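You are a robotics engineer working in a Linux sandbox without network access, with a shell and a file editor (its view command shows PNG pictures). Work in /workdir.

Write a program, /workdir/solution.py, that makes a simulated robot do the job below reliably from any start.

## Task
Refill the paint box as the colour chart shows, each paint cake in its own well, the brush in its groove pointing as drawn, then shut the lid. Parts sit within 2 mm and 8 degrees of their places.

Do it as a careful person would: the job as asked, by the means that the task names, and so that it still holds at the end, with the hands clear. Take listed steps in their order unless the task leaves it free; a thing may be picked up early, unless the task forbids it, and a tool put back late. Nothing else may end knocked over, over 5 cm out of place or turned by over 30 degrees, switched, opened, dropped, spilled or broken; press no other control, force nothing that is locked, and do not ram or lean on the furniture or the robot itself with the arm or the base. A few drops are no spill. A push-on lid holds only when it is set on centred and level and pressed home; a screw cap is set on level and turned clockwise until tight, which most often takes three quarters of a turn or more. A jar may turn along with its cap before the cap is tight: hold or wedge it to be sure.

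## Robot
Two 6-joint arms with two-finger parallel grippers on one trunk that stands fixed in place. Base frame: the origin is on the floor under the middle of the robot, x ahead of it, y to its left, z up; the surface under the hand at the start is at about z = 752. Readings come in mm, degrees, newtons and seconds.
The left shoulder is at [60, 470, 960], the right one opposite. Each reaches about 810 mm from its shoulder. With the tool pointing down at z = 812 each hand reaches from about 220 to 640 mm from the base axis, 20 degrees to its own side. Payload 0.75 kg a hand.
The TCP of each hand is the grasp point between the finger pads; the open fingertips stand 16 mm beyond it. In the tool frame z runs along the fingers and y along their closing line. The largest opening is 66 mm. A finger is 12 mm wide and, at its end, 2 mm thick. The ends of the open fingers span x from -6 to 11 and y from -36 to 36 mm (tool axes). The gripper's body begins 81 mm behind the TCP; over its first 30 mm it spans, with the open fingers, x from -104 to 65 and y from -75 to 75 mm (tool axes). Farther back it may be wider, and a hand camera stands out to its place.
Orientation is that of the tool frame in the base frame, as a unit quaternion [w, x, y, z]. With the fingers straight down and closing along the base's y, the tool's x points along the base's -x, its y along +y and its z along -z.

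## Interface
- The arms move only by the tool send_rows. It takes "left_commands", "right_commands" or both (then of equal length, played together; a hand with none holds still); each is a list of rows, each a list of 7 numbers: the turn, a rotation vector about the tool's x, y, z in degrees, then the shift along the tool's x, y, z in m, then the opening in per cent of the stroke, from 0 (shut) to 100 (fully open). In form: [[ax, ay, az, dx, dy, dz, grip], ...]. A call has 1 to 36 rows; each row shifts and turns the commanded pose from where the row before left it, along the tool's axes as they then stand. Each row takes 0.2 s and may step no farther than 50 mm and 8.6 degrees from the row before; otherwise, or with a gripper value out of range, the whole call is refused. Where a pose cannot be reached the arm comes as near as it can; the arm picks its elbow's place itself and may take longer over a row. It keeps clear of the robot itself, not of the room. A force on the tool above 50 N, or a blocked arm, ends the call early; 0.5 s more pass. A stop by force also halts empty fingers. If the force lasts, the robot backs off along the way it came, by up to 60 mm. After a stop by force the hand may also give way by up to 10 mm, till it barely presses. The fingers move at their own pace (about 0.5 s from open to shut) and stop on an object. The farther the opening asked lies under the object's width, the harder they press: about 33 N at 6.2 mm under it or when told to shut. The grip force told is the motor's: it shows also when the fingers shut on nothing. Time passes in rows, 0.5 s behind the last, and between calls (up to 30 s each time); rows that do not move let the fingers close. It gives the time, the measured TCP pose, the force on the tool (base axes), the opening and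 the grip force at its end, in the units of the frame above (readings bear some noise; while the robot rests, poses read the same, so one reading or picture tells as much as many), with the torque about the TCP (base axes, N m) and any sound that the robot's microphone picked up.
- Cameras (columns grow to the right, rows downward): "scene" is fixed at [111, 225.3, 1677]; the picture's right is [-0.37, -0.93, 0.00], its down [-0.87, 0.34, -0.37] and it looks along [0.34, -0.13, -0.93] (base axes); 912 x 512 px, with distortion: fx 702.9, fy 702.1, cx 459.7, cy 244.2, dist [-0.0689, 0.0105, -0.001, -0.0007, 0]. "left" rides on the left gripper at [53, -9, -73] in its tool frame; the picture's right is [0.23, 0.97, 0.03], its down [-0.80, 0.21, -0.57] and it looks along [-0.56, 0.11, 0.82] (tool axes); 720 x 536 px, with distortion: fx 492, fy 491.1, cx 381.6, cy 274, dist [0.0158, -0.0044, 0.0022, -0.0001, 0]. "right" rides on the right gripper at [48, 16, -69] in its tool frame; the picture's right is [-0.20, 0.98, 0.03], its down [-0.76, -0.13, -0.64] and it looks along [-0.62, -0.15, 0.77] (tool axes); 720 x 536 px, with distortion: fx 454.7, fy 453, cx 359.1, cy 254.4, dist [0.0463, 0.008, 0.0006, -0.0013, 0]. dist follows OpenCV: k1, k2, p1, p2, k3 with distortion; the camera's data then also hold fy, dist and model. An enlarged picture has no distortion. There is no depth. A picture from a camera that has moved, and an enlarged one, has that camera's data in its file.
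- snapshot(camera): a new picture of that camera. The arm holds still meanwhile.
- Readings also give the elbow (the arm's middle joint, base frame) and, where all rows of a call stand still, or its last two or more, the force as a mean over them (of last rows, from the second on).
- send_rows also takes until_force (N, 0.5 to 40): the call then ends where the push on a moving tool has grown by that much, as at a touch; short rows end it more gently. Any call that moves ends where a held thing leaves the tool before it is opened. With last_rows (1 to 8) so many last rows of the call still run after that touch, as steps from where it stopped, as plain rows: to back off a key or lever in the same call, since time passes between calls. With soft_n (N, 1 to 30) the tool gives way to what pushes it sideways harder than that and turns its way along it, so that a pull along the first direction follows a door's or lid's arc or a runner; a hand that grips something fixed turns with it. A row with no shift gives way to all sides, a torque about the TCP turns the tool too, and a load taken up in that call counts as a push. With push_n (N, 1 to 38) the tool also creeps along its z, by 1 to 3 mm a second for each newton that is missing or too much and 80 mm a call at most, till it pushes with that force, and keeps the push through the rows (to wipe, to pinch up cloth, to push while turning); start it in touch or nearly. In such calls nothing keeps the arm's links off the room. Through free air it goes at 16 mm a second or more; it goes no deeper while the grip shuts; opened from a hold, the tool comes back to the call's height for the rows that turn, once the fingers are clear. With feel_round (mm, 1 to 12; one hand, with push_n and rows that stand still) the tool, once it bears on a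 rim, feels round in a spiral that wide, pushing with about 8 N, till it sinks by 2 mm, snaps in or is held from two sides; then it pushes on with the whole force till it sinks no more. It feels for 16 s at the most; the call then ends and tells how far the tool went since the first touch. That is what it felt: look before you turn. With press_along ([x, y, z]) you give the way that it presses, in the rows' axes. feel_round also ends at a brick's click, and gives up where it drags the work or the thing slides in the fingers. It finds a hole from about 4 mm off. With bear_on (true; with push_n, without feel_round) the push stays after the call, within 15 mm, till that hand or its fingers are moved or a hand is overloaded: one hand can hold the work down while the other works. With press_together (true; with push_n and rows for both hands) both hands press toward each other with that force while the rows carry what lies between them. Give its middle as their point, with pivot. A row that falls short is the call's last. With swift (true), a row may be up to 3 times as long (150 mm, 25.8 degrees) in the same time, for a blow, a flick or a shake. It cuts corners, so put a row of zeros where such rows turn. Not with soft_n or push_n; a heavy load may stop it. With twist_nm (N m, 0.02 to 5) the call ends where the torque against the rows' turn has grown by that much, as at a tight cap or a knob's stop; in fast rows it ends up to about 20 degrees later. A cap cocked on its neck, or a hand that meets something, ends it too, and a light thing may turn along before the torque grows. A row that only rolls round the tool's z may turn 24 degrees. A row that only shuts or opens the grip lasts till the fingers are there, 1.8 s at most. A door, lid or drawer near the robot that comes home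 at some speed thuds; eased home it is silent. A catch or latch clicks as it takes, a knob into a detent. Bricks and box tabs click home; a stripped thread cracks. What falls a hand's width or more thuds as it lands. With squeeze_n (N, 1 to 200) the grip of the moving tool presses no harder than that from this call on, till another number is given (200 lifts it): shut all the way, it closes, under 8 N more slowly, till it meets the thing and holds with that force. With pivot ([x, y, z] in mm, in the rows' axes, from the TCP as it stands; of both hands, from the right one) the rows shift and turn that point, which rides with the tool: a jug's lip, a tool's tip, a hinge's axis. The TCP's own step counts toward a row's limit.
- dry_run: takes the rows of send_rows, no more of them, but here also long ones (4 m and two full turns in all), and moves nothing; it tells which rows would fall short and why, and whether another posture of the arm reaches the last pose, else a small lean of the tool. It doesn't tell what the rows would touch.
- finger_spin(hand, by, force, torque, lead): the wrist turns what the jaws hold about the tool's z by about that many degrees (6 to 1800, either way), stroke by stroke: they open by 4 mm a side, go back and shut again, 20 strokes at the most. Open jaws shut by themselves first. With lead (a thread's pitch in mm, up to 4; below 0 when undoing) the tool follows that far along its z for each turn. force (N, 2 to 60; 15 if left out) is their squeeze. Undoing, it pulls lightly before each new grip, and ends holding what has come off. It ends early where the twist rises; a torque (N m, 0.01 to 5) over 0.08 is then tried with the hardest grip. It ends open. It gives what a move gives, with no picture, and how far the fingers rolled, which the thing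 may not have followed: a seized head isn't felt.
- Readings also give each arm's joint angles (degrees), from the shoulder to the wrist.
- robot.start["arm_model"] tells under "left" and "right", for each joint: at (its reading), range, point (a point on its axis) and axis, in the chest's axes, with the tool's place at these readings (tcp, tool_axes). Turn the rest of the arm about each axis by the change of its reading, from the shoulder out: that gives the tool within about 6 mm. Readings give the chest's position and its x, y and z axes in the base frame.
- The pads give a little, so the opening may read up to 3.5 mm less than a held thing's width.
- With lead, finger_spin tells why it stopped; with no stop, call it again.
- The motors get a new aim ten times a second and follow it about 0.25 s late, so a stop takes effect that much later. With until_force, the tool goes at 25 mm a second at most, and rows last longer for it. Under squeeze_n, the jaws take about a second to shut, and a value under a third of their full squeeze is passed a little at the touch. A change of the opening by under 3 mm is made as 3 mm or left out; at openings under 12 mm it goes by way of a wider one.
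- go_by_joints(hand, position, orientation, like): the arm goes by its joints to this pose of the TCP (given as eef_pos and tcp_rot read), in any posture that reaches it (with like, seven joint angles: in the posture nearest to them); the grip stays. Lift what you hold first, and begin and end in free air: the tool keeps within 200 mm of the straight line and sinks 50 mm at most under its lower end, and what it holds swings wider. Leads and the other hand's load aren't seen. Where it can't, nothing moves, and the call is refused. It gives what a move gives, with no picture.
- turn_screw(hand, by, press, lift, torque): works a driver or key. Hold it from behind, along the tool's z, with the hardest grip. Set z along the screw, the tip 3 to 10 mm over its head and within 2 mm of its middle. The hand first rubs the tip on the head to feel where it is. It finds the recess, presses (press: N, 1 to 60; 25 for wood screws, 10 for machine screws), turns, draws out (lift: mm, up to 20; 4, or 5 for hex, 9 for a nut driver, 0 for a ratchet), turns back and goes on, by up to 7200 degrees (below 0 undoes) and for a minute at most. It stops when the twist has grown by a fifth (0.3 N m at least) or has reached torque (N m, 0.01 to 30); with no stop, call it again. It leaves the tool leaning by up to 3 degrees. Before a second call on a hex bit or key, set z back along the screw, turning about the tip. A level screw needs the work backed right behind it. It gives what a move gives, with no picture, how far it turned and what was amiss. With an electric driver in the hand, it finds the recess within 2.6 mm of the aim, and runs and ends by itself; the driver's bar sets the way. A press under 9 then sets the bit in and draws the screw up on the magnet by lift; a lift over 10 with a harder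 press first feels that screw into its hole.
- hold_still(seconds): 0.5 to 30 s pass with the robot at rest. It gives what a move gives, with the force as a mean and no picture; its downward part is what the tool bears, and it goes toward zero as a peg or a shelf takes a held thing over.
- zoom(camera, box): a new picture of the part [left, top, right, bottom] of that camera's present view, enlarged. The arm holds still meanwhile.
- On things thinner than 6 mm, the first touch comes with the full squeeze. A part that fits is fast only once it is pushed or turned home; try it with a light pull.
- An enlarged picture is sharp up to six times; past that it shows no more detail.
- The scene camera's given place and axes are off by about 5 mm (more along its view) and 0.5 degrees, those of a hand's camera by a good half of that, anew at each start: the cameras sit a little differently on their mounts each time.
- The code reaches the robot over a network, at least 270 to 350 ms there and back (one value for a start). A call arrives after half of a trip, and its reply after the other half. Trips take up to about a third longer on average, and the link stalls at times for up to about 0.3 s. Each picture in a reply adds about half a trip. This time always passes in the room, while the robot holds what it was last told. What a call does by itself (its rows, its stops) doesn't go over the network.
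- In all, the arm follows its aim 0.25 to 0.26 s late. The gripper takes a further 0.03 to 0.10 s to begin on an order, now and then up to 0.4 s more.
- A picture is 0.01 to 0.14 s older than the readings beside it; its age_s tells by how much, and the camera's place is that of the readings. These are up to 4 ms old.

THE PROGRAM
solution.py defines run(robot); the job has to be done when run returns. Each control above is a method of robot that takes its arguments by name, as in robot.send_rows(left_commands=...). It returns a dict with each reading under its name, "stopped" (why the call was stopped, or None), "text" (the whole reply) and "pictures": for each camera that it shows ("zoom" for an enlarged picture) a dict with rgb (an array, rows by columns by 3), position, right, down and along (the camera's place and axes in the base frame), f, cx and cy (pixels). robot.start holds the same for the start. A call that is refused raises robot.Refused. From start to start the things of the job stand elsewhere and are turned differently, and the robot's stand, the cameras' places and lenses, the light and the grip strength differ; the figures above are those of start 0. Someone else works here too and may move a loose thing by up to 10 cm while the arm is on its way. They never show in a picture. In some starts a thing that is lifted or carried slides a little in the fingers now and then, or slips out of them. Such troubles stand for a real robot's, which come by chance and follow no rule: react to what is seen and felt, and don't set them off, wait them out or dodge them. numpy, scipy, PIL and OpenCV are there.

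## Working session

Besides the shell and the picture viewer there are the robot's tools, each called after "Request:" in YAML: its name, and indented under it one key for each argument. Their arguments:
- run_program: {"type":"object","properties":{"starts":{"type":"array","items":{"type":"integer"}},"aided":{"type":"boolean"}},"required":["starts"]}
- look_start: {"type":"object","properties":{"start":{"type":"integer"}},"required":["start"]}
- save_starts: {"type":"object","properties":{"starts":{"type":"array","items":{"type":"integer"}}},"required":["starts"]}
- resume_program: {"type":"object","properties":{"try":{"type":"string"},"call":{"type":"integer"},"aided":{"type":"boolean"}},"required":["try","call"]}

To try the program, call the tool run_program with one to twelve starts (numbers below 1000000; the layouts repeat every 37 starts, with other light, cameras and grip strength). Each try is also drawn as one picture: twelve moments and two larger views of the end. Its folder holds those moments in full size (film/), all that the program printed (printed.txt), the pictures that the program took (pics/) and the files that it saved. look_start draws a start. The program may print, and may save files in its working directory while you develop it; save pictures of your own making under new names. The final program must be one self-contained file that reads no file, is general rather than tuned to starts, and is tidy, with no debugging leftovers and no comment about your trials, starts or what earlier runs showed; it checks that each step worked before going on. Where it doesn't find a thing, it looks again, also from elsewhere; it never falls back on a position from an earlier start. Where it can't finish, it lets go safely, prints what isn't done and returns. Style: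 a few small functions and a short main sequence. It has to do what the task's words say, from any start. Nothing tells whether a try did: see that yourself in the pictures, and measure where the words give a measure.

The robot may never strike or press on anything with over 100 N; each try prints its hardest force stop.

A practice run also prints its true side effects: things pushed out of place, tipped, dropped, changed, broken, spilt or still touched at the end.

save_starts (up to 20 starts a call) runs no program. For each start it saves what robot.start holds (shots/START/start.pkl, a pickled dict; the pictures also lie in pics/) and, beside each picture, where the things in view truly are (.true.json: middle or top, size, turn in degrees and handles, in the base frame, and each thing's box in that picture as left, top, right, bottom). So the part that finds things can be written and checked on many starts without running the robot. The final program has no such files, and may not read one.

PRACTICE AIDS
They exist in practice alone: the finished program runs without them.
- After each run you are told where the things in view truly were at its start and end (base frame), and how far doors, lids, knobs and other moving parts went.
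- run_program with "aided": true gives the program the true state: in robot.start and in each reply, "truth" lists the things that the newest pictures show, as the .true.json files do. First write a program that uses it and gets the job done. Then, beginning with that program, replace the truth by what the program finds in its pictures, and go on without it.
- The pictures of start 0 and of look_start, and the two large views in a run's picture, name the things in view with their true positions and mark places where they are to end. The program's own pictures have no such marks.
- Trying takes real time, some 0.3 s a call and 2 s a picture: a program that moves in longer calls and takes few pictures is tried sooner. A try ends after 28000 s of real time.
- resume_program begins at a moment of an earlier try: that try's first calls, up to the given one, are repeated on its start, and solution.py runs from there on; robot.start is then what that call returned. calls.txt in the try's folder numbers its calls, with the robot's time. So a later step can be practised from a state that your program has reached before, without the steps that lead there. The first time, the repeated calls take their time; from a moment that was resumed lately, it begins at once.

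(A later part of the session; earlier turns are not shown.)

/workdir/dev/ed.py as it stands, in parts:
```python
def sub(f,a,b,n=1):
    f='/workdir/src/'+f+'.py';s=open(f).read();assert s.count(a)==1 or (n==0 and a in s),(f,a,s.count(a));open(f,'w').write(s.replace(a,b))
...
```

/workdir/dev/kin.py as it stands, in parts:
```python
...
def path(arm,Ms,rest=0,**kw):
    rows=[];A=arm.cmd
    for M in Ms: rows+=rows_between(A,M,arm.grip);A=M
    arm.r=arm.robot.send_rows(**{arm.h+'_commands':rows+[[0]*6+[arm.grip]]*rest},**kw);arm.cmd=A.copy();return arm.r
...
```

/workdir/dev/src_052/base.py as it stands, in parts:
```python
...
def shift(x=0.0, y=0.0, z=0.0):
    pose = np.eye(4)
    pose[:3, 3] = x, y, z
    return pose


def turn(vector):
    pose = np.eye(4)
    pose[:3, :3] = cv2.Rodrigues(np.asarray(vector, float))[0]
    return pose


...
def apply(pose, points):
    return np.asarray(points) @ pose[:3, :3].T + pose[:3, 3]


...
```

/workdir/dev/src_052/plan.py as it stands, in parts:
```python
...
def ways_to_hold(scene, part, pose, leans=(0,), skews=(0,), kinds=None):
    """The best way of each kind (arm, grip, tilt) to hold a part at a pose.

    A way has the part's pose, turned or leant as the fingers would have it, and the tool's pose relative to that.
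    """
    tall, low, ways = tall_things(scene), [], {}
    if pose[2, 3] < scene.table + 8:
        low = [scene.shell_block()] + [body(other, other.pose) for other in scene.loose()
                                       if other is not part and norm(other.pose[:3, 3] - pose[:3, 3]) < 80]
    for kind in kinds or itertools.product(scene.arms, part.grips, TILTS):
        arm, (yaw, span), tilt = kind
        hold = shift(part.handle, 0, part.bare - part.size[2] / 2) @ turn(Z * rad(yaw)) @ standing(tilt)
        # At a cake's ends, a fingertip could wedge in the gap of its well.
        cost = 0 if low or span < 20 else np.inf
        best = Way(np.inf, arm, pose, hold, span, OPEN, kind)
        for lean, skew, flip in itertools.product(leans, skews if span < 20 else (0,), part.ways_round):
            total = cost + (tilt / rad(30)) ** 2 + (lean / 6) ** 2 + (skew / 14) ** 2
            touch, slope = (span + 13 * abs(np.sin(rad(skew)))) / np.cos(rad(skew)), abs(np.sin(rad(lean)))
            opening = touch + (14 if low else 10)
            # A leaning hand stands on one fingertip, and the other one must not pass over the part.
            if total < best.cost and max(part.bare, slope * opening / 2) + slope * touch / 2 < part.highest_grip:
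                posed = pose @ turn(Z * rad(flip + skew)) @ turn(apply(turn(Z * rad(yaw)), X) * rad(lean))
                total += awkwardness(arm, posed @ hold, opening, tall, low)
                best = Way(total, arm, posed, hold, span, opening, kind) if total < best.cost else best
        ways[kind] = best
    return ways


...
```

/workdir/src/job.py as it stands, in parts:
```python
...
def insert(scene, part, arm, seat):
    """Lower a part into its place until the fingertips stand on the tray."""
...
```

```bash
cd /workdir && cat src/see.py
```

```text
from base import *

# ---------------------------------------------------------------- the things

# The box, at a well pitch of 20: x runs along the rows, y towards the hinge, z up from the tray.
WELLS = np.array([(20.0 * (column - 2.5), y) for y in (15.9, -15.9) for column in range(6)])
WELL = (13.38, 29.8)
TRAY_HEIGHT = 15.0
SHELL = ((-71.5, -50, -15), (71.5, 42, 3))
HINGE = np.array([0, 41.3, 2.3])
LID = [((-71, 0, -6), (71, 90.4, 2)), ((-13, 87, 0), (13, 91.5, 6))]
STAINS = np.array([(45, 43, 42), (42, 37, 7), (44, 32, 29), (38, 22, 25), (25, 26, 33), (11, 22, 33),
                   (17, 31, 14), (11, 18, 16), (40, 37, 30), (40, 34, 32), (34, 33, 32), (28, 28, 29)]) / 100
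WELL_EDGES = edges_of([side for well in WELLS for side in rectangle(*well, *WELL)], 2.5, 2.5)
LID_EDGES = edges_of(rectangle(0, 45.2, 142, 90.4, -5.7), 4, 6)
CAKE, CAKE_ROUNDING = np.array([11.55, 27.0, 7.4]), 1.0
# The brush: x points to its tip. Handle, ferrule and hairs as (from x, to x), with the radius at each end.
BRUSH = [((-40.85, 2.3), (-0.7, 2.65)), ((-0.7, 2.65), (28.2, 1.7)), ((28.2, 1.7), (36.0, 1.4))]
GROOVE, GROOVE_DEPTH = np.array([-0.25, -37.55]), 4.3
STEP = 1.5
# The chart: x to the right, y up the sheet, from its middle.
SWATCHES = np.array([(62.2 * (column - 2.5), y) for y in (44.9, -48.0) for column in range(6)])
SWATCH = (37.55, 66.4)
CHART_LEAN, CHART_HEIGHT, DRAWN_BRUSH, TABLE_EDGE = rad(60.4), 135.3, -122.5, -292
CHART_EDGES = np.r_[edges_of([side for swatch in SWATCHES for side in rectangle(*swatch, *SWATCH)], 7, 5),
                    edges_of(rectangle(0, -25, 387, 228)[1::2], 6, 12)]
FINGER_OUTLINE = np.array([[(14.97, 17.66, -20), (7.74, 1.96, 16)], [(7.74, -0.08, 16), (-2.1, -0.08, 16)],
                           [(-2.1, -0.08, 16), (-16.73, 3.96, -25)]])


def contrast(image, sigma):
    """How much lighter or darker than its surroundings each pixel is, from -1 to 1; 0 where hidden."""
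    return np.nan_to_num(np.clip(4 * ((image + 5) / (smooth(image, sigma) + 5) - 1), -1, 1))


def pattern(places, size, colours, extent, step, angle=0.0):
    """The contrast picture of coloured rectangles on white, within an extent, turned by an angle."""
    half = (abs(turn(Z * angle)[:2, :2]) @ extent / step / 2).astype(int)
    xy = np.dstack(np.meshgrid(*[np.arange(-h, h + 1) * step for h in half])) @ turn(Z * angle)[:2, :2]
    image = np.ones((*xy.shape[:2], 3), np.float32)
    for place, colour in zip(places, colours):
        image += np.clip((np.array(size) / 2 - abs(xy - place)) / step + 0.5, 0, 1).prod(2)[..., None] * (colour - 1)
    inside = (abs(xy) <= np.array(extent) / 2).all(2)
    image[~inside] = np.nan
    image = contrast(200 * image, 4)
    image[inside] -= image[inside].mean(0)
    return image / abs(image).sum()


def best_match(image, template, step):
    scores = cv2.matchTemplate(image, template, cv2.TM_CCORR)
    _, score, _, place = cv2.minMaxLoc(scores)
    return score, shift(*(place - (np.array(scores.shape[::-1]) - 1) / 2) * step)


def search_chart(picture):
    """The chart's pose in a picture and how well it fits, with no guess to start from."""
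    template = pattern(SWATCHES, SWATCH, np.full((12, 3), 0.3), (380, 176), 5)
    matches = []
    for distance, facing in grid(range(420, 800, 28), rad([-108, -90, -72])):
        plane = shift(distance, 160, 885) @ turn(Z * facing) @ turn(X * CHART_LEAN)
        score, place = best_match(contrast(picture.flat(plane, (950, 380), 5), 4), template, 5)
        matches.append((score, plane @ place))
    fits = [picture.fit(pose, CHART_EDGES, (12, 8, 4, 2)) for _, pose in sorted(matches, key=lambda m: -m[0])[:2]]
    pose = max(fits, key=lambda f: f[1])[0]
    fits += [picture.fit(pose @ shift(x=side * 62.2), CHART_EDGES, (4, 2)) for side in (-1, 1)]
    return max(fits, key=lambda f: f[1] - f[2])


def search_box(scene, picture, around, size, angles):
    """How well the wells' pattern shows near a pose; then the fitted pose and its shares of matched and missed edges."""
    step = 2.5 * scene.scale
    image = contrast(picture.flat(around, size, step), 4)
    _, place, angle = max(((*best_match(image, pattern(WELLS, WELL, scene.well_colours, (130, 72), 2.5, angle), step), angle)
                           for angle in rad(angles)), key=lambda match: match[0])
    edges, freedom = WELL_EDGES * scene.scale, (2, 2, 10, 50, 50, 50)
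    pose = picture.fit(around @ place @ turn(Z * angle), edges, (4, 3, 2), freedom)[0]
    alike = [pose @ shift(x * scene.scale) @ turn(Z * flip) for x, flip in grid((0, -20, 20), (0, np.pi))]
    pose = min(alike, key=lambda box: box_mismatch(scene, picture, box))
    return box_mismatch(scene, picture, pose), *picture.fit(pose, edges, (2, 1), freedom)


def well_colours(scene, picture, box):
    """The colour in each well as a share of the tray's white; NaN where hidden."""
    inside = np.c_[WELLS, np.full(12, -1.5)][:, None] + grid((-3, 0, 3), range(-9, 10, 3), [0])
    walls = picture.colours(box, grid(range(-60, 61, 20), range(-24, 25, 6), [0]) * scene.scale, 0.7)
    return np.median(picture.colours(box, inside * scene.scale), axis=1) / np.nanpercentile(walls, 70, axis=0)


def box_mismatch(scene, picture, box):
    difference = np.sqrt(well_colours(scene, picture, box)) - np.sqrt(scene.well_colours)
    return np.nan_to_num(np.nanmean(norm(difference - 0.6 * difference.mean(1, keepdims=True), axis=1)), nan=1)


def oddness(scene, picture, plane, size, step):
    """How each spot's colour differs from the table round it, weighted, with the weight as a fourth channel.

    A change of shade counts less than one of hue, and glare has little weight.
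    """
    flat, eye = picture.flat(plane, size, step), (inv(plane) @ picture.pose)[:3, 3]
    for block in [PLATFORM, scene.chart_block(), scene.shell_block(), scene.lid_blocks()[0]]:
        rays = apply(inv(plane), block.corners) - eye
        covered = eye[:2] + rays[:, :2] * eye[2] / np.clip(-rays[:, 2:], 5, eye[2])
        hull = cv2.convexHull((covered / step + np.array(flat.shape[1::-1]) / 2).round().astype(np.int32))
        cv2.polylines(cv2.fillConvexPoly(flat, hull, (np.nan,) * 3), [hull], True, (np.nan,) * 3, 3)
    filled = np.nan_to_num(np.where(np.isnan(flat), np.nanmedian(flat[::4, ::4], axis=(0, 1)), flat))
    table = np.float32(cv2.medianBlur(filled.astype(np.uint8), int(25 / step) * 2 + 1))
    ratio = np.log((flat + 20) / (table + 20))
    weight = np.maximum((table / picture.arm.white).mean(2, keepdims=True), 0.45) ** -6 * np.isfinite(flat[..., :1])
    return np.float32(np.dstack([weight * np.nan_to_num(ratio - 0.5 * ratio.mean(2, keepdims=True)), weight]))


def patch(middle, size, angle, half):
    """A filter that takes the mean over a rectangle, given in a frame turned by an angle."""
    xy = np.dstack(np.meshgrid(*[np.arange(-half, half + 1) * STEP] * 2)) @ turn(Z * angle)[:2, :2]
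    mask = np.clip((np.array(size) / 2 - abs(xy - middle)) / STEP + 0.5, 0, 1).prod(2)
    return np.float32(mask / mask.sum())


def cake_scores(odd, angle):
    """How much a cake's outline stands out where it does so least."""
    colour = unit(cv2.filter2D(odd, -1, patch((0, 0), (8, 23), angle, 9)))
    borders = [((2.5 * i, 6 * j), (11 * i, 6 * j), (4, 11)) for i in (-1, 1) for j in (-1, 1)]
    borders += [((0, 10 * j), (0, 19.5 * j), (8, 4)) for j in (-1, 1)]
    return np.min([(cv2.filter2D(odd, -1, patch(inner, size, angle, 15) - patch(outer, size, angle, 15)) * colour).sum(2)
                   for inner, outer, size in borders], axis=0)


def brush_scores(odd, angle):
    """How much a red handle and a golden ferrule stand out."""
    scores = []
    for x, length, hue in ((-21, 36, (0.8, -0.5, -0.3)), (13, 24, (0.45, 0.35, -0.8))):
        tint = odd @ np.float32(hue)
        sides = sum(patch((x, y), (length, 3), angle, 28) for y in (-7, 7)) / 2
        scores.append(cv2.filter2D(np.minimum(tint, 0.5), -1, patch((x, 0), (length, 3), angle, 28)) - cv2.filter2D(abs(tint), -1, sides))
    return np.minimum(*scores) + 0.3 * sum(scores)


def spot(scene, pictures, plane, size, scorer, angles, count, radius=np.inf):
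    """The places on a plane that look most like a thing, as (score, pose), the best first."""
    step = STEP * scene.scale
    total = sum(oddness(scene, picture, plane, size, step) for picture in pictures)
    odd = total[..., :3] / (total[..., 3:] + 1e-6)
    scores = np.array([scorer(odd, angle) for angle in angles])
    unrest = np.where(total[..., 3] > 0, np.minimum(norm(odd, axis=2), 0.12), 0.12)
    best, places = scores.max(0) * (cv2.blur(1 - unrest / 0.12, (29, 29), borderType=cv2.BORDER_CONSTANT) / 0.55), []
    offsets = np.dstack(np.meshgrid(*[(np.arange(n) - (n - 1) / 2) * step for n in best.shape[::-1]]))
    best[norm(offsets, axis=2) > radius] = -1
    for _ in range(count):
        _, score, _, (x, y) = cv2.minMaxLoc(best)
        places.append((score, plane @ shift(*offsets[y, x]) @ turn(Z * angles[scores[:, y, x].argmax()])))
        cv2.circle(best, (x, y), 9, -1, -1)
    return places


def tone(colour):
    """A colour, as a share of white, on a scale where like distances look alike."""
    logs = np.log(colour + 0.6 * colour.mean(-1, keepdims=True) + 0.1)
    return logs - 0.7 * logs.mean(-1, keepdims=True)


class Cake:
    """A paint cake: x across it, y along it, z up. Its pose is None while its place is unknown."""

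    angles, scores = rad(range(0, 180, 12)), staticmethod(cake_scores)
    ways_round, skews, leans, highest_grip = (0, 180), (0, -14, 14, -28, 28), (0,), 5.3
    nudges = range(0, 360, 45)
    handle, bare = 0.0, 3.4  # where along x it is held, and how much of it stays below the fingertips
    play, slack = np.array([0.55, 0.7, 1.5]), np.array([0.7, 1.4])
    face, shown = grid(np.linspace(-0.25, 0.25, 5), np.linspace(-0.3, 0.3, 7), [0.5]), staticmethod(copy.copy)

    def __init__(self, scene, well):
        self.name, self.well, self.colour = f"paint cake {well + 1}", well, 1.1 * scene.palette[well]
        self.size = CAKE * scene.scale
        self.grips = [(0, self.size[1]), (90, self.size[0])]
        self.seat = shift(*WELLS[well] * scene.scale, self.size[2] / 2)
        self.pose, self.last_seen, self.looks, self.done = None, None, None, False

    def edges(self, eye):
        """The edges of the rounded block that show from an eye in its own frame."""
        half, rows = self.size / 2 - CAKE_ROUNDING, []
        for axis, i, j in itertools.product(range(3), (-1, 1), (-1, 1)):
            outward, way = np.roll([0, i, j], axis), np.eye(3)[axis]
            faces = (eye * outward > half).sum()
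            if faces:
                bulge = outward if faces == 2 else np.cross(way, eye - half * outward)
                middle = half * outward + unit(bulge) * np.sign(bulge @ outward) * CAKE_ROUNDING
                rows.append(edges_of([(middle - half * way, middle + half * way)], 1.0 * faces, 0.7))
        return np.vstack(rows)


class Brush:
    """The brush: x points to its tip."""

    name, angles, scores = "the brush", rad(range(0, 360, 5)), staticmethod(brush_scores)
    ways_round, skews, leans, highest_grip = (0,), (0, -15, 15, -30, 30, -45, 45, -60, 60), (0, -6, 6, -12, 12), 2.7
    nudges = (90, -90)
    handle, bare = -21.0, 0.0  # held in the middle, it would leave the fingers no room to open beside the box's catch
    play, slack = np.array([0.5, 0.7, 1.5]), np.array([0.45, 1.3])
    face, shown = grid(np.linspace(-0.4, -0.1, 7), [0], [0]), staticmethod(Picture.hues)
    colour = np.array([0.75, 0.2, 0.17])

    def __init__(self, scene, direction):
        self.scale, self.size = scene.scale, np.array([81, 5.3, 5.3]) * scene.scale
        self.grips = [(0, self.size[1]), (180, self.size[1])]
        self.seat = shift(*GROOVE * scene.scale, self.size[2] / 2) @ turn(Z * direction)
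        self.pose, self.last_seen, self.looks, self.done = None, None, None, False

    def edges(self, eye):
        side = unit(np.cross(X, eye))
        front = np.cross(side, X)
        flanks = [[X * x + sign * radius * side for x, radius in piece] for piece in BRUSH[:2] for sign in (-1, 1)]
        rings = [[X * x + radius * (0.93 * front + sign * 0.5 * side) for sign in (-1, 1)] for x, radius in BRUSH[1]]
        butt = X * BRUSH[0][0][0] + 1.7 * np.sign(eye[0] - BRUSH[0][0][0]) * front
        return np.r_[edges_of(flanks, 1.5, 2), edges_of(rings + [[butt - side, butt + side]], 0.3, 0)] * self.scale


def body(part, pose):
    return Block(pose, -part.size / 2, part.size / 2)


def outline(part, picture, pose):
    return part.edges((inv(pose) @ picture.pose)[:3, 3])


def colour_of(part, picture, pose):
    return np.nanmedian(picture.colours(pose, part.face * part.size), axis=0) / picture.arm.white


def patchiness(part, picture, pose):
    """How much the colour varies over a part's face."""
    logs = np.log(picture.colours(pose, part.face * part.size) / picture.arm.white + 0.12)
    return np.nanpercentile(norm(logs - np.nanmedian(logs, axis=0), axis=1), 80)


def mismatch(part, colour):
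    return np.nan_to_num(norm(tone(colour) - tone(part.colour)), nan=1)


def stands_out(part, picture, pose):
    """How much a part's colour differs from that of most of its surroundings."""
    around = picture.colours(pose, edges_of(rectangle(0, 0, *part.size[:2] + 10), 3, 0)[:, :3]) / picture.arm.white
    return np.nanpercentile(norm(np.log((around + 0.12) / (colour_of(part, picture, pose) + 0.12)), axis=1), 25)


def fit_part(part, picture, pose, span, depth=1.0):
    """A part that lies level within a span of a pose: its fitted pose and its shares of matched and missed edges."""
    picture, steps, turns = part.shown(picture), np.arange(-span, span + 0.1, 0.8), np.linspace(-4, 4, 5) / part.size.max()
    pose = picture.slide(pose, outline(part, picture, pose)[::2], grid([0], [0], turns, steps, steps, [0]))
    freedom = (0.01, 0.01, 5, 5, 5, depth)
    return picture.fit(pose, outline(part, picture, pose), (1.3, 1.0, 0.8, 0.6), freedom, signed=False, tolerance=1.0)


def search_part(scene, part, picture, near):
    """The best fit of a part of this kind within a few centimetres of a pose."""
    window = (part.size.max() + 90,) * 2
    places = spot(scene, [picture], levelled(near), window, part.scores, part.angles, 2, 25)
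    return max((fit_part(part, picture, pose, 11) for pose in [near] + [pose for _, pose in places]), key=lambda fit: fit[1])


def calibrate_mount(arm, pictures):
    """Place the hand camera by the outline of the open fingers against the pictures' mean."""
    sides = []
    for side in (1, -1):
        outline = (FINGER_OUTLINE + Y * pictures[0].width / 2) * [1, side, 1]
        sides += list(outline[:, ::side])
    mean = copy.copy(pictures[0])
    mean.rgb, mean.hidden = sum(np.float32(p.rgb) for p in pictures) / len(pictures), 0 * mean.hidden
    tool, matched, _ = mean.fit(mean.tool, edges_of(sides, 1.2, 1.2), (8, 6, 4, 2, 1, 0.6), (0.3, 0.3, 0.3, 4, 4, 4))
    if matched > 0.7:
        arm.mount = inv(tool) @ mean.pose
    for picture in pictures:
        picture.hide_fingers()


def read_chart(scene, sightings):
    """Take each camera's white and the twelve colours from the chart; returns the angle at which the brush is drawn."""
    swatches = np.c_[SWATCHES, np.zeros(12)][:, None] + grid((-10, 0, 10), range(-12, 25, 6), [0])
    ends = np.array([grid(np.arange(40, 101, 10) * side, [DRAWN_BRUSH], [0]) for side in (-1, 1)])
    whites, colours, redness = {arm: [] for arm in scene.arms}, [], []
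    for _, picture, view, _ in sightings:
        chart = picture.pose @ view
        white = np.nanmedian(picture.colours(chart, grid(np.arange(-2, 3) * 62.2, (-60, -40, 30, 60), [0])), axis=0)
        whites[picture.arm].append(white)
        colours.append(np.median(picture.colours(chart, swatches), axis=1) / white)
        redness.append(np.log(picture.colours(chart, ends) / white + 0.12) @ (1, -1, 0))
    for arm in scene.arms:
        arm.white = np.nanmedian(whites[arm], axis=0)
    scene.palette = np.nanmedian(colours, axis=0)
    left, right = (np.array(redness) > 0.6).sum((0, 2))
    if np.isnan(scene.palette).any() or left == right:
        raise Trouble("the colour chart could not be read")
    note("brush drawn", left, right)
    return np.pi if right > left else 0.0


class Scene:
    """What is known about the table and the things on it."""

    def __init__(self, robot):
        self.arms = [Arm(robot, "left"), Arm(robot, "right")]
        self.chart = self.box = self.home = self.table = None
        self.scale, self.lid = 1.0, rad(122)
        self.busy = self.palette = None
        self.parts = []
        self.well_colours = STAINS.copy()

    def clicks(self):
        return sum(arm.clicks for arm in self.arms)

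    def loose(self):
        return [part for part in self.parts if part.pose is not None and not part.done]

    def chart_block(self):
        return Block(self.chart, (-213, -158, -150), (213, 154, 3))

    def shell_block(self):
        return Block(self.box, *np.array(SHELL) * self.scale)

    def lid_frame(self, angle):
        """y runs from the hinge to the lid's free edge, z out of its inner face."""
        return self.box @ shift(*HINGE * self.scale) @ turn(X * (np.pi - angle))

    def lid_blocks(self):
        return [Block(self.lid_frame(self.lid), *np.array(limits) * self.scale) for limits in LID]

    def calibrate(self, sightings):
        """Fit the joint offsets, the poses of chart and box and the box's scale to all sightings of them."""
        corners = {"chart": grid((-150, 150), (-60, 60), [0]), "box": grid((-60, 60), (-40, 40), [0])}
        chart, box = levelled(self.chart), np.eye(4) if self.box is None else levelled(self.box)
        spread = np.r_[rad([1.5, 1.5, 1.5, 3, 3, 3] * 2), [0.3, 60, 60, 60] * 2, rad(0.2), 0.05]

        def misses(x):
            """Adopt these values, and tell how far the sightings then lie from the things."""
            self.arms[0].offset, self.arms[1].offset = x[:6], x[6:12]
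            self.chart = chart @ motion(np.r_[0, 0, x[12:16]]) @ turn(X * (CHART_LEAN + x[20]))
            poses, sizes = {"chart": self.chart, "box": box @ motion(np.r_[0, 0, x[16:20]])}, {"chart": 1, "box": 1 + x[21]}
            self.box, self.scale = None if self.box is None else poses["box"], sizes["box"]
            return np.concatenate([(apply(picture.pose, apply(view, corners[kind]) * sizes[kind])
                                    - apply(poses[kind], corners[kind] * sizes[kind])).ravel() * matched
                                   for kind, picture, view, matched in sightings])

        start = np.r_[self.arms[0].offset, self.arms[1].offset, np.zeros(10)]
        misses(robust_fit(misses, start, spread, (5, 3, 2, 1, 0.5, 0.5, 0.4, 0.4)))
```

```bash
cd /workdir && cat src/look.py; cat dev/drv_brush.py; cat dev/build.py; cat dev/dbg.py
```

```text
from plan import *

# ---------------------------------------------------------------- looking round

# Safe places to look for the chart from: x, y, z, then how far the hand is turned and tipped forward (degrees).
LOOKOUTS = {"left": [(260, 400, 1020, -25, 15), (280, 200, 1040, -25, 12), (260, 90, 1030, 15, 14),
                     (250, 520, 1000, -45, 22), (250, 280, 1080, 5, 5), (260, 0, 1020, -10, 18)],
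            "right": [(290, -220, 1000, 35, 22), (290, 30, 1030, 40, 16), (250, -60, 1050, 15, 12),
                      (330, 0, 1040, 65, 22), (250, -350, 1000, 45, 25), (250, 50, 1020, 0, 18)]}


def find_chart(scene, arm):
    """Look for the chart until this arm has seen it well."""
    pictures, fits = [], []
    for x, y, z, yaw, tip in LOOKOUTS[arm.side]:
        travel(scene, arm, shift(x, y, z) @ turn(Z * rad(yaw)) @ turn(-Y * rad(tip)) @ DOWN)
        pictures.append(arm.look())
        fits.append(search_chart(pictures[-1]))
        chart, matched, missed = max(fits, key=lambda fit: fit[1] - 2 * fit[2])
        if len(fits) >= 3 and matched - 2 * missed > 0.45:
            break
    if matched - missed < 0.25:
        raise Trouble("the colour chart was not found")
    if scene.chart is None:
        scene.chart = chart
    calibrate_mount(arm, pictures)
    return pictures


def chart_sightings(scene, pictures, search):
    sightings = []
    for picture in pictures:
        fits = [picture.fit(scene.chart, CHART_EDGES, (14, 8, 4, 2))] + ([search_chart(picture)] if search else [])
        pose, matched, missed = max(fits, key=lambda fit: fit[1] - fit[2])
        if matched > 0.25 and missed < 0.3 * matched:
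            sightings.append(("chart", picture, inv(picture.pose) @ pose, matched))
    return sightings


def scan(scene, arm, spots):
    """Pictures of spots on the table, given along the chart's foot and away from the robot."""
    pictures = []
    for spot in spots:
        target = apply(levelled(scene.chart), (*spot, -CHART_HEIGHT))
        way = scene.chart[:3, 3] + 150 * X - target
        yaws = np.degrees(np.arctan2(way[1], way[0])) + np.array([-30, 0, 30])
        pose = viewpoint(scene, arm, target, 370, [p.tool for p in scene.pictures + pictures if p.arm is arm], yaws)
        if pose is not None:
            travel(scene, arm, pose)
            pictures.append(arm.look())
    return pictures


def views(scene, arm, target, distances, slant=33):
    """Pictures of a target from these distances, one by one and each from another side."""
    earlier = []
    for distance in distances:
        pose = viewpoint(scene, arm, target, distance, earlier, slant=slant)
        if pose is not None:
            travel(scene, arm, pose)
            earlier.append(pose)
            yield arm.look()


def study_chart(scene):
    """Read the chart, with further looks at it while some of it has not been seen."""
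    for along in (-130, 130, 0, -60, 60):
        with contextlib.suppress(Trouble):
            return read_chart(scene, chart_sightings(scene, scene.pictures, False))
        target = apply(scene.chart, (along, 0, 20))
        scene.pictures += views(scene, nearest_arm(scene, target), target, (340, 280, 220), 70)
    return read_chart(scene, chart_sightings(scene, scene.pictures, True))


def survey(scene):
    """Find chart and box, and calibrate both arms on them."""
    left, right = scene.arms
    scene.busy = right
    scene.pictures = find_chart(scene, left) + find_chart(scene, right)
    scene.calibrate(chart_sightings(scene, scene.pictures, True))
    scene.pictures += scan(scene, right, [(140, -120), (140, -250), (320, -120), (320, -250)])
    scene.pictures += scan(scene, left, [(-260, -130), (-260, -250), (-60, -130), (140, -120), (140, -250), (-60, -240)])
    for arm in scene.arms:
        calibrate_mount(arm, [p for p in scene.pictures if p.arm is arm])
    scene.calibrate(chart_sightings(scene, scene.pictures, True))
    scene.table = scene.chart[2, 3] - CHART_HEIGHT
    anywhere = shift(420, 170, scene.table + TRAY_HEIGHT)
    fits = [search_box(scene, picture, anywhere, (560, 700), range(0, 360, 10)) for picture in scene.pictures]
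    _, scene.box, _, _ = max(fits, key=lambda fit: fit[2] - fit[0])
    scene.pictures += views(scene, left, scene.box[:3, 3], (280, 240, 200, 180))
    brush_direction = study_chart(scene)
    sightings = chart_sightings(scene, scene.pictures, False)
    for picture in scene.pictures:
        _, pose, matched, missed = search_box(scene, picture, levelled(scene.box), (230, 170), [0])
        if matched > 0.4 and missed < 0.7 * matched:
            sightings.append(("box", picture, inv(picture.pose) @ pose, matched))
    scene.calibrate(sightings)
    note("survey", scene.scale)
    scene.table, scene.home = scene.box[2, 3] - TRAY_HEIGHT * scene.scale, scene.box[:2, 3]
    scene.parts = [Cake(scene, well) for well in range(12)] + [Brush(scene, brush_direction)]


def nearest_arm(scene, point):
    return min(scene.arms, key=lambda arm: norm(arm.shoulder - point) - 120 * (arm is scene.busy))


def follow_box(scene, picture):
    """Bring the box's pose up to date; returns whether the picture shows it."""
    box, matched, missed = picture.fit(scene.box, WELL_EDGES * scene.scale, (4, 2, 1, 0.6), (1, 1, 5, 20, 20, 20))
    unlike = box_mismatch(scene, picture, box)
    note("  box", error_of(inv(scene.box) @ box), matched, missed, unlike)
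    if matched < 0.1 or missed > 0.7 * matched or (unlike > 0.2 and missed > 0.3 * matched):
        unlike, box, matched, missed = search_box(scene, picture, levelled(scene.box), (400, 360), range(-40, 41, 8))
        note("  BOX SEARCH", error_of(inv(scene.box) @ box), matched, missed, unlike)
        if matched < 0.25 or missed > 0.7 * matched or unlike > 0.2:
            return False
    if norm((box - scene.box)[:2, 3]) > 45:
        scene.home = box[:2, 3]
    scene.box = box
    return True


def find_box(scene, arm):
    if not any(follow_box(scene, picture) for picture in views(scene, arm, scene.box[:3, 3], (260, 340, 340, 400), 40)):
        raise Trouble("the paint box was not found")


def find_lid(scene, arm):
    """Bring the box's pose up to date by the outline of its lowered lid; returns whether that shows."""
    for picture in views(scene, arm, scene.box[:3, 3], (260, 320), 25):
        lid, edges = scene.lid_frame(0), LID_EDGES * scene.scale
        found = picture.slide(lid, edges[::2], grid([0], [0], rad(range(-12, 13, 4)), *[range(-60, 61, 4)] * 2, [0]), gap=3)
        found, matched, missed = picture.fit(found, edges, (5, 3, 2), (3, 1, 5, 10, 10, 2), signed=False, tolerance=2.5)
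        note("  lid", error_of(inv(lid) @ found), matched, missed)
        show("lid", picture, (found, edges), scene=scene)
        if matched > 0.4 and missed < 0.4 * matched and not follow_box(scene, picture):
            scene.box = levelled(found @ inv(lid) @ scene.box)
            scene.box[2, 3] = scene.table + TRAY_HEIGHT * scene.scale
            return True
    return False


def close_up(scene, place, pictures):
    """A picture of a place from near and above: one of these if there is one, else a new one, which joins them."""
    for picture in pictures[::-1]:
        sight = picture.pose[:3, 3] - place[:3, 3]
        in_view = np.isfinite(picture.colours(place, grid((-25, 0, 25), (-25, 0, 25), [0]))).all()
        line = place[:3, 3] + np.linspace(0, sight, 40)
        if in_view and norm(sight) < 300 and unit(sight)[2] > 0.9 and clearance(scene.lid_blocks(), line) > 15:
            return picture
    for slant, arm in itertools.product((14, 28, 45), [nearest_arm(scene, place[:3, 3])] + scene.arms):
        pose = viewpoint(scene, arm, place[:3, 3], 230, [], slant=slant)
        if pose is not None:
            travel(scene, arm, pose)
            pictures.append(arm.look())
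            return pictures[-1]
    return None


def likely_places(scene, parts, pictures):
    """Places that look like a part of this kind: on the table in front of the chart, or near where one was last."""
    kind, ground = parts[0], shift(z=scene.table + parts[0].size[2] / 2 - scene.chart[2, 3]) @ levelled(scene.chart)
    last = [part.last_seen for part in parts if part.pose is None and part.last_seen is not None]
    for score, place in spot(scene, pictures, ground @ shift(30, -160), (1100, 370), kind.scores, kind.angles, 120):
        depth = (inv(ground) @ place)[1, 3]
        if score > 0.05 and depth > TABLE_EDGE and (depth < -35 or any(norm(place[:2, 3] - seen[:2]) < 115 for seen in last)):
            yield place


def looks_right(parts, picture, pose):
    """Whether a pose holds an even patch of colour that stands out, suits one of the parts and is the right way round."""
    kind = parts[0]
    unlike = [min(mismatch(part, colour_of(kind, picture, pose @ turn(Z * flip))) for part in parts) for flip in (0, np.pi)]
    note("candidate", pose[:3, 3], stands_out(kind, picture, pose), patchiness(kind, picture, pose), *unlike)
    return stands_out(kind, picture, pose) - 2 * patchiness(kind, picture, pose) > 0.08 and unlike[0] < min(0.6, unlike[1] + 0.04)


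def find_parts(scene, parts, pictures):
    """Find those of some parts of one kind whose places are unknown, and tell by their colours which is which."""
    kind, doubts = parts[0], 0
    found = [(part.pose, part.looks) for part in parts if part.pose is not None]
    taken = [body(part, part.pose) for part in scene.loose()]
    for place in likely_places(scene, parts, pictures):
        wanted = len(found) < len(parts) and doubts < 14 and clearance(taken, place[:3, 3]) > 4
        picture = close_up(scene, place, pictures) if wanted else None
        if picture is not None:
            pose, matched, _ = search_part(scene, kind, picture, place)
            note("matched", matched)
            if matched > 0.3 and clearance(taken, pose[:3, 3]) > 2 and looks_right(parts, picture, pose):
                found.append((pose, colour_of(kind, picture, pose)))
                taken.append(body(kind, pose))
            else:
                doubts += 1
    if found:
        for part in parts:
            part.pose = None
        for row, column in zip(*linear_sum_assignment([[mismatch(part, colour) ** 2 for part in parts] for _, colour in found])):
            parts[column].pose, parts[column].looks = found[row]
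            note("found", parts[column].name, found[row][0][:3, 3], mismatch(parts[column], found[row][1]))


def search(scene, parts):
    """Look for the missing ones of some parts of one kind: round where they were last, then all over the table."""
    ground = levelled(scene.chart)
    near = [apply(inv(ground), part.last_seen)[:2] for part in parts if part.pose is None and part.last_seen is not None]
    for spots in ([np.clip(spot + (side, 0), (-300, -250), (330, -130)) for spot in near for side in (-50, 50)],
                  grid((330, 190, 50, -90, -230), (-120, -250))):
        pictures = []
        for spot in spots if any(part.pose is None for part in parts) else []:
            pictures += scan(scene, nearest_arm(scene, apply(ground, (*spot, 0))), [spot])
        if pictures:
            find_parts(scene, parts, pictures)
import sys;sys.path[:0]=['/workdir/src','/workdir/dev']
from run import *
def run(robot):
    R=begin(robot);sc=Scene(R);survey(sc);b=sc.parts[-1];find_parts(sc,[b],sc.pictures);find_parts(sc,sc.parts[:-1],sc.pictures);save(sc,'found')
    f=job.leave_seated
    def g(sc,p,arm):
        save(sc,'pressed');b0=sc.box;f(sc,p,arm);print('box moved',error_of(inv(b0)@sc.box)[:3].round(1),'width',arm.width)
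    job.leave_seated=g
    fill(sc,[b]);brush_seen(R,sc);withdraw(sc)
    print(''.join(l[:70].strip()+'\n' for l in open('log.txt') if any(k in l for k in('CARRY','PRESSED','GROOVE','BRUSHSEEN','FLUSH'))),end='')
import re,sys
HEAD='''"""Refill a watercolour box as its colour chart shows, lay the brush in its groove and shut the lid.

Both arms and their hand cameras are first calibrated on the chart and the box. Each part is then found by its
shape and colour, picked up, lined up over its place by sight, lowered by touch and felt to lie flush.
"""

'''
parts=[]
for f in ['base','see','plan','look','job']:
    L=[l for l in open(f'/workdir/src/{f}.py').read().split('\n') if not re.match(r'\s*(note|show)\(|from (base|see|plan|look|dbg) import',l)]
    parts.append('\n'.join(L).strip('\n'))
s=HEAD+'\n\n\n'.join(parts)+'\n'
assert not re.search(r'\b(note|show)\(',s)
compile(s,'solution.py','exec')
open(sys.argv[1] if sys.argv[1:] else '/workdir/solution.py','w').write(s)
import numpy as np,cv2,os,pickle
LOG=None;R=None;SHOW=True;META=None
def fmt(a):
    if isinstance(a,(float,np.floating)): return '%.2f'%a
    if isinstance(a,np.ndarray): return '['+' '.join('%.2f'%x for x in a.ravel())+']'
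    return str(a)
def note(*a):
    t=('%d '%R.n if R else '')+' '.join(fmt(x) for x in a)
    if LOG: LOG.write(t+'\n');LOG.flush()
    else: print(t)
def show(tag,p,*items,scene=None,part=None):
    global META
    if not SHOW or R is None: return
    META=META or open('meta.pkl','wb');a=p.arm
    pickle.dump(dict(n=R.n,tag=tag,side=a.side,arm=dict(offset=a.offset,mount=a.mount,given_mount=a.given_mount,white=a.white,load=a.load,width=p.width),poses=[i[0] for i in items],
        box=scene and scene.box,well_colours=scene and scene.well_colours.copy(),part=part and scene.parts.index(part),done=scene and [q.done for q in scene.parts]),META);META.flush()
    im=np.ascontiguousarray(np.uint8(np.clip(p.rgb,0,255))[...,::-1]);im=cv2.resize(im,None,fx=2,fy=2,interpolation=cv2.INTER_CUBIC)
    for (pose,E),c in zip(items,[(0,255,0),(255,0,255),(0,255,255)]):
        V=np.linalg.inv(p.pose)@pose
        for u in p.pixels(E[:,:3]@V[:3,:3].T+V[:3,3]):
            if abs(u).max()<5000: cv2.circle(im,tuple((((u+.5)*2-.5)*16).astype(int).tolist()),16,c,-1,cv2.LINE_AA,4)
    os.makedirs('dbg',exist_ok=True);cv2.imwrite('dbg/%04d_%s.jpg'%(R.n,tag),im,[1,85])
```

```bash
cd /workdir && ls runs/055_start438 runs/055_start438/dbg | head -80; cut -c1-170 runs/055_start438/log.txt | head -70
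```

```text
runs/055_start438:
calls.txt
dbg
film
film.png
log.txt
meta.pkl
pics
printed.txt
rec.pkl
scene_found.pkl
solution.py

runs/055_start438/dbg:
0075_track.jpg
0077_track.jpg
0080_track.jpg
0084_trouble.jpg
0098_track.jpg
0100_track.jpg
0103_track.jpg
0107_trouble.jpg
0120_track.jpg
0122_track.jpg
0125_track.jpg
0129_trouble.jpg
0142_track.jpg
0144_track.jpg
0147_track.jpg
0151_trouble.jpg
0174_track.jpg
0176_track.jpg
0179_track.jpg
0183_trouble.jpg
0196_track.jpg
0198_track.jpg
0201_track.jpg
0205_trouble.jpg
0212_final.jpg
0214_final.jpg
43 brush drawn 0 77
43 survey 1.02
45 matched 0.67
45 candidate [462.02 380.99 759.34] 0.45 0.07 0.10 0.47
45 found the brush [462.02 380.99 759.34] 0.10
47 matched 0.71
47 candidate [478.62 110.34 761.02] 1.52 0.03 0.04 0.04
50 matched 0.79
50 candidate [490.19 -84.47 761.10] 1.23 0.15 0.20 0.20
50 matched 0.88
50 candidate [402.22 71.02 761.32] 0.82 0.06 0.05 0.05
52 matched 0.62
52 candidate [423.33 -125.98 760.23] 0.89 0.04 0.15 0.15
52 matched 0.75
52 candidate [532.95 -88.86 760.84] 1.07 0.03 0.03 0.03
54 matched 0.80
54 candidate [568.04 -103.34 761.68] 1.20 0.04 0.04 0.04
54 matched 0.49
54 candidate [477.17 -137.35 761.23] 1.19 0.05 0.12 0.12
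56 matched 0.87
56 candidate [561.85 -39.70 761.35] 1.18 0.05 0.09 0.09
56 matched 0.66
56 candidate [411.09 -76.81 760.79] 0.84 0.03 0.12 0.12
56 matched 0.82
56 candidate [487.62 -36.09 760.17] 0.66 0.04 0.04 0.04
56 matched 0.77
56 candidate [443.85 37.78 761.34] 0.44 0.04 0.08 0.08
59 matched 0.21
61 matched 0.34
61 candidate [528.64 60.75 760.39] 0.51 0.35 0.10 0.10
61 matched 0.30
61 candidate [447.58 -190.13 760.57] 0.03 0.04 0.24 0.24
63 matched 0.40
63 candidate [599.67 629.89 760.67] 0.02 0.01 0.08 0.08
66 matched 0.69
66 candidate [374.13 -324.52 761.10] 0.12 0.08 0.13 0.13
66 matched 0.62
66 candidate [375.00 -349.37 760.58] 0.06 0.08 0.27 0.27
66 matched 0.73
66 matched 0.33
66 candidate [592.82 620.55 760.58] 0.01 0.01 0.09 0.09
66 matched 0.62
69 matched 0.22
69 matched 0.35
69 candidate [530.83 60.37 760.54] 0.50 0.42 0.05 0.05
72 matched 0.23
72 matched 0.21
72 matched 0.14
72 found paint cake 2 [478.62 110.34 761.02] 0.04
72 found paint cake 5 [490.19 -84.47 761.10] 0.20
72 found paint cake 3 [402.22 71.02 761.32] 0.05
72 found paint cake 4 [423.33 -125.98 760.23] 0.15
72 found paint cake 12 [532.95 -88.86 760.84] 0.03
72 found paint cake 1 [568.04 -103.34 761.68] 0.04
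72 found paint cake 8 [477.17 -137.35 761.23] 0.12
72 found paint cake 6 [561.85 -39.70 761.35] 0.09
72 found paint cake 7 [411.09 -76.81 760.79] 0.12
72 found paint cake 9 [487.62 -36.09 760.17] 0.04
72 found paint cake 11 [443.85 37.78 761.34] 0.08
72 SAVED found
72 CARRY the brush 8.76 left 5.41 32.00 False [0.00 0.00 45.00] 12.38 1.14
75   track [-1.37 -0.94 -0.27 -0.43] 0.92 0.08 0.14 0.46
75   box [-0.39 0.65 0.48 -0.38 0.34 -0.07] 0.41 0.00 0.04
77   track [-0.28 0.02 0.09 -0.06] 0.39 0.32 0.21 0.43
78    settle [0.34 -1.38 -0.92 -0.32 0.46 -0.23]
79    press 4.31 [-3.50 -0.20 6.10] 34.90
79   felt -0.51 0.00 [0.44 0.00 -0.61 0.05 0.50 -0.21]
80   track [0.42 0.74 0.01 -0.50] 0.42 0.32 0.21 0.47
83   shut 0.00 5.41 [0.93 -0.00 0.05]
83 TROUBLE the brush was not gripped
```

```bash
cd /workdir && cut -c1-150 runs/055_start438/log.txt | sed -n 70,140p | grep -v "candidate\|matched"; python -c "
import cv2,numpy as np
a=[cv2.resize(cv2.imread('runs/055_start438/dbg/'+n),None,fx=.55,fy=.55,interpolation=cv2.INTER_AREA) for n in ('0080_track.jpg','0084_trouble.jpg')]
cv2.imwrite('v.png',np.hstack(a))"
```

```text
83 TROUBLE the brush was not gripped
89   box [-0.37 0.16 0.54 -0.50 0.30 0.08] 0.97 0.03 0.03
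95 found the brush [460.76 378.96 759.07] 0.10
95 CARRY the brush 9.76 left 5.41 32.00 False [0.00 0.00 45.00] 14.38 1.14
98   track [-1.88 -1.23 -0.83 -0.55] 0.95 0.05 0.15 0.47
98   box [0.02 0.46 -0.35 -0.27 0.26 -0.18] 0.39 0.01 0.04
100   track [-0.10 -0.19 0.01 -0.95] 0.36 0.37 0.19 0.46
101    settle [0.93 -0.47 -0.90 -0.10 -0.03 -0.18]
102    press 2.91 [-4.30 1.00 6.20] 34.60
102   felt 0.17 -0.51 [0.58 0.39 0.69 0.08 0.12 -0.25]
103   track [-0.46 0.66 -0.01 0.41] 0.40 0.33 0.23 0.44
106   shut 0.50 5.41 [0.76 -0.00 0.89]
106 TROUBLE the brush was not gripped
112   box [-0.13 -0.06 0.01 -0.11 0.04 0.00] 0.97 0.03 0.03
118 found the brush [461.07 377.39 758.84] 0.10
118 CARRY the brush 10.78 left 5.41 -40.00 False [-0.00 0.00 45.00] 15.78 1.78
120   track [-0.90 1.67 -1.71 -0.12] 0.91 0.09 0.18 0.68
120   box [-1.77 1.75 0.76 0.03 0.04 1.26] 0.03 0.75 0.33
120   BOX SEARCH [16.18 56.15 -1.53 3.27 0.47 -1.90] 0.09 0.91 0.27
122   track [0.20 -2.25 0.05 -0.25] 0.45 0.42 0.20 0.50
123    settle [-0.27 -0.62 -0.43 0.07 0.12 -0.15]
124    press 4.28 [-2.10 0.00 6.00] 34.60
124   felt -0.08 0.17 [-0.20 -0.44 -0.13 0.28 0.12 -0.03]
125   track [-0.50 0.68 -0.01 -0.66] 0.41 0.36 0.26 0.59
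128   shut 0.00 5.41 [1.23 0.00 -0.26]
128 TROUBLE the brush was not gripped
134   box [0.03 -0.52 0.29 0.07 -0.27 -0.07] 0.97 0.03 0.04
140 found the brush [461.15 377.17 758.78] 0.09
140 CARRY the brush 10.60 left 5.41 -40.00 False [-0.00 -0.00 45.00] 15.42 1.78
142   track [-1.83 0.33 -0.40 -1.09] 0.86 0.14 0.16 0.63
142   box [2.52 2.75 -0.31 0.13 0.02 -0.47] 0.02 0.77 0.32
142   BOX SEARCH [32.48 23.99 1.77 0.87 -4.45 172.42] 0.11 0.81 0.28
144   track [1.74 0.29 -0.12 0.86] 0.42 0.46 0.15 0.53
145    settle [-1.92 0.02 0.27 0.09 0.60 -0.08]
146    press 4.47 [-0.10 0.40 6.90] 35.30
146   felt 0.03 -0.08 [-1.85 -0.09 0.39 0.30 0.56 0.06]
147   track [-0.37 0.73 0.01 -0.51] 0.40 0.36 0.19 0.63
150   shut 0.00 5.41 [2.33 0.00 0.07]
150 TROUBLE the brush was not gripped
156   box [-0.23 -0.08 0.04 -0.08 -0.01 -0.01] 0.98 0.02 0.04
162 found the brush [460.88 375.45 759.25] 0.09
162 CARRY the brush 12.46 left 5.41 -40.00 False [0.00 0.00 45.00] 19.14 1.78
164   box [-0.70 0.11 -1.55 0.03 -0.09 -0.22] 0.97 0.03 0.03
164 ROOM [-0.00 -20.00 0.00]
166    settle [0.28 0.35 0.00 -0.05 0.03 -0.01]
167    press 3.90 [-0.50 -0.90 6.70] 0.00
172   box [0.63 -1.67 0.73 -0.10 0.44 0.28] 0.49 0.31 0.03
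174   track [-2.23 -1.02 -0.26 -0.41] 0.63 0.37 0.17 0.71
174   box [-0.39 3.02 -2.57 0.04 0.02 1.07] 0.01 0.47 0.34
174   BOX SEARCH [33.44 19.35 -4.68 0.04 2.31 -3.29] 0.11 0.49 0.24
176   track [1.74 0.41 0.08 0.44] 0.44 0.44 0.19 0.53
177    settle [0.33 -0.15 -1.24 0.06 -0.13 -0.12]
178    press 2.43 [-3.60 0.40 7.30] 34.90
178   felt 0.78 0.03 [-0.39 -0.01 0.85 0.28 0.01 0.11]
179   track [-0.76 -0.55 -0.01 1.86] 0.45 0.33 0.21 0.58
182   shut 0.00 5.41 [-0.94 0.00 -0.52]
182 TROUBLE the brush was not gripped
188   box [-0.52 -1.27 0.46 0.86 -0.25 -0.10] 0.60 0.40 0.02
194 found the brush [459.84 374.90 759.69] 0.12
194 CARRY the brush 8.30 left 5.41 -32.00 False [-0.00 -0.00 45.00] 11.47 1.14
196   track [-1.89 -0.58 -0.28 -0.37] 0.63 0.37 0.13 0.61
```

View /workdir/v.png

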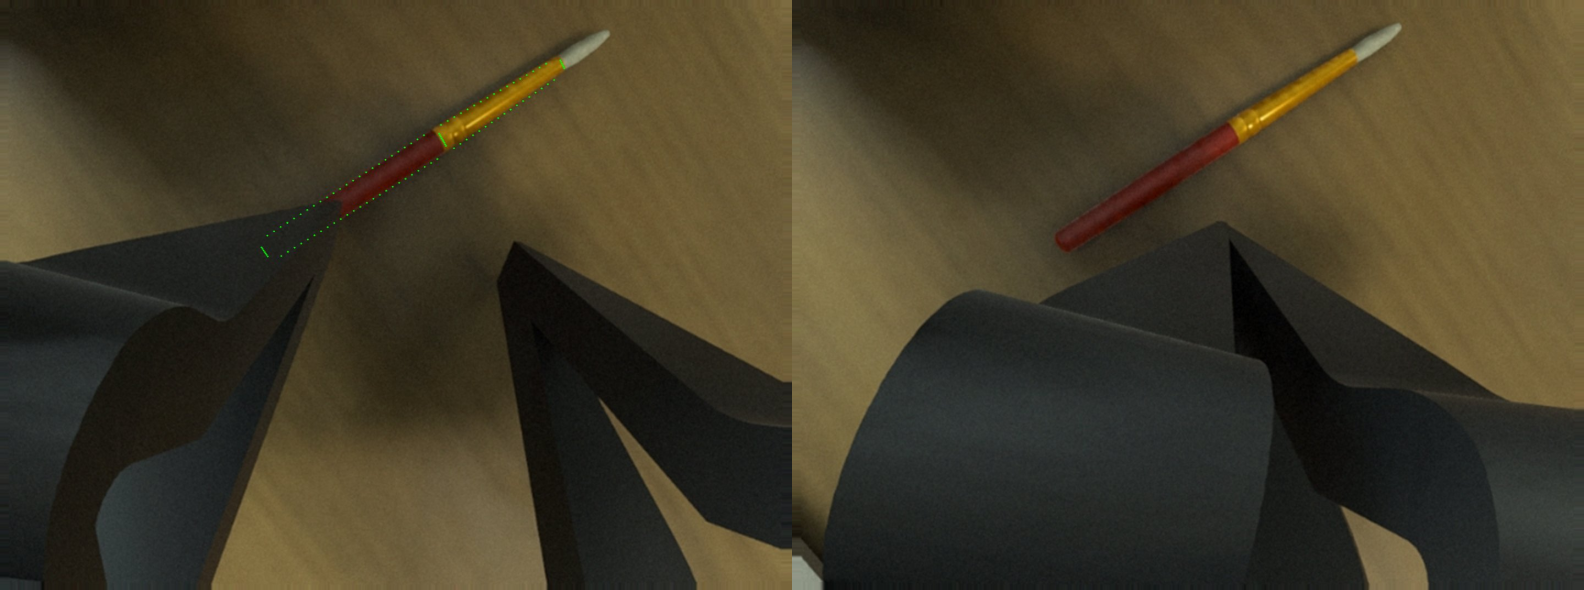

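```bash
cd /workdir && cat dev/ed.py && python - <<'E'
import sys;sys.path.insert(0,'dev')
from ed import *
sub('src/plan.py','''                posed = pose @ turn(Z * rad(flip + skew)) @ turn(apply(turn(Z * rad(yaw)), X) * rad(lean))
''','''                turned = turn(Z * rad(flip + skew)) @ turn(apply(turn(Z * rad(yaw)), X) * rad(lean))
                posed = pose @ shift(part.handle) @ turned @ shift(-part.handle)
''') if 0 else None
E
grep -n "def sub" -A8 dev/ed.py
```

```text
def sub(f,a,b,n=1):
    f='/workdir/src/'+f+'.py';s=open(f).read();assert s.count(a)==1 or (n==0 and a in s),(f,a,s.count(a));open(f,'w').write(s.replace(a,b))
def between(f,a,b,new):
    f='/workdir/src/'+f+'.py';s=open(f).read();i=s.index(a);j=s.index(b,i) if b else len(s);open(f,'w').write(s[:i]+new+s[j:])
1:def sub(f,a,b,n=1):
2-    f='/workdir/src/'+f+'.py';s=open(f).read();assert s.count(a)==1 or (n==0 and a in s),(f,a,s.count(a));open(f,'w').write(s.replace(a,b))
3-def between(f,a,b,new):
4-    f='/workdir/src/'+f+'.py';s=open(f).read();i=s.index(a);j=s.index(b,i) if b else len(s);open(f,'w').write(s[:i]+new+s[j:])
```

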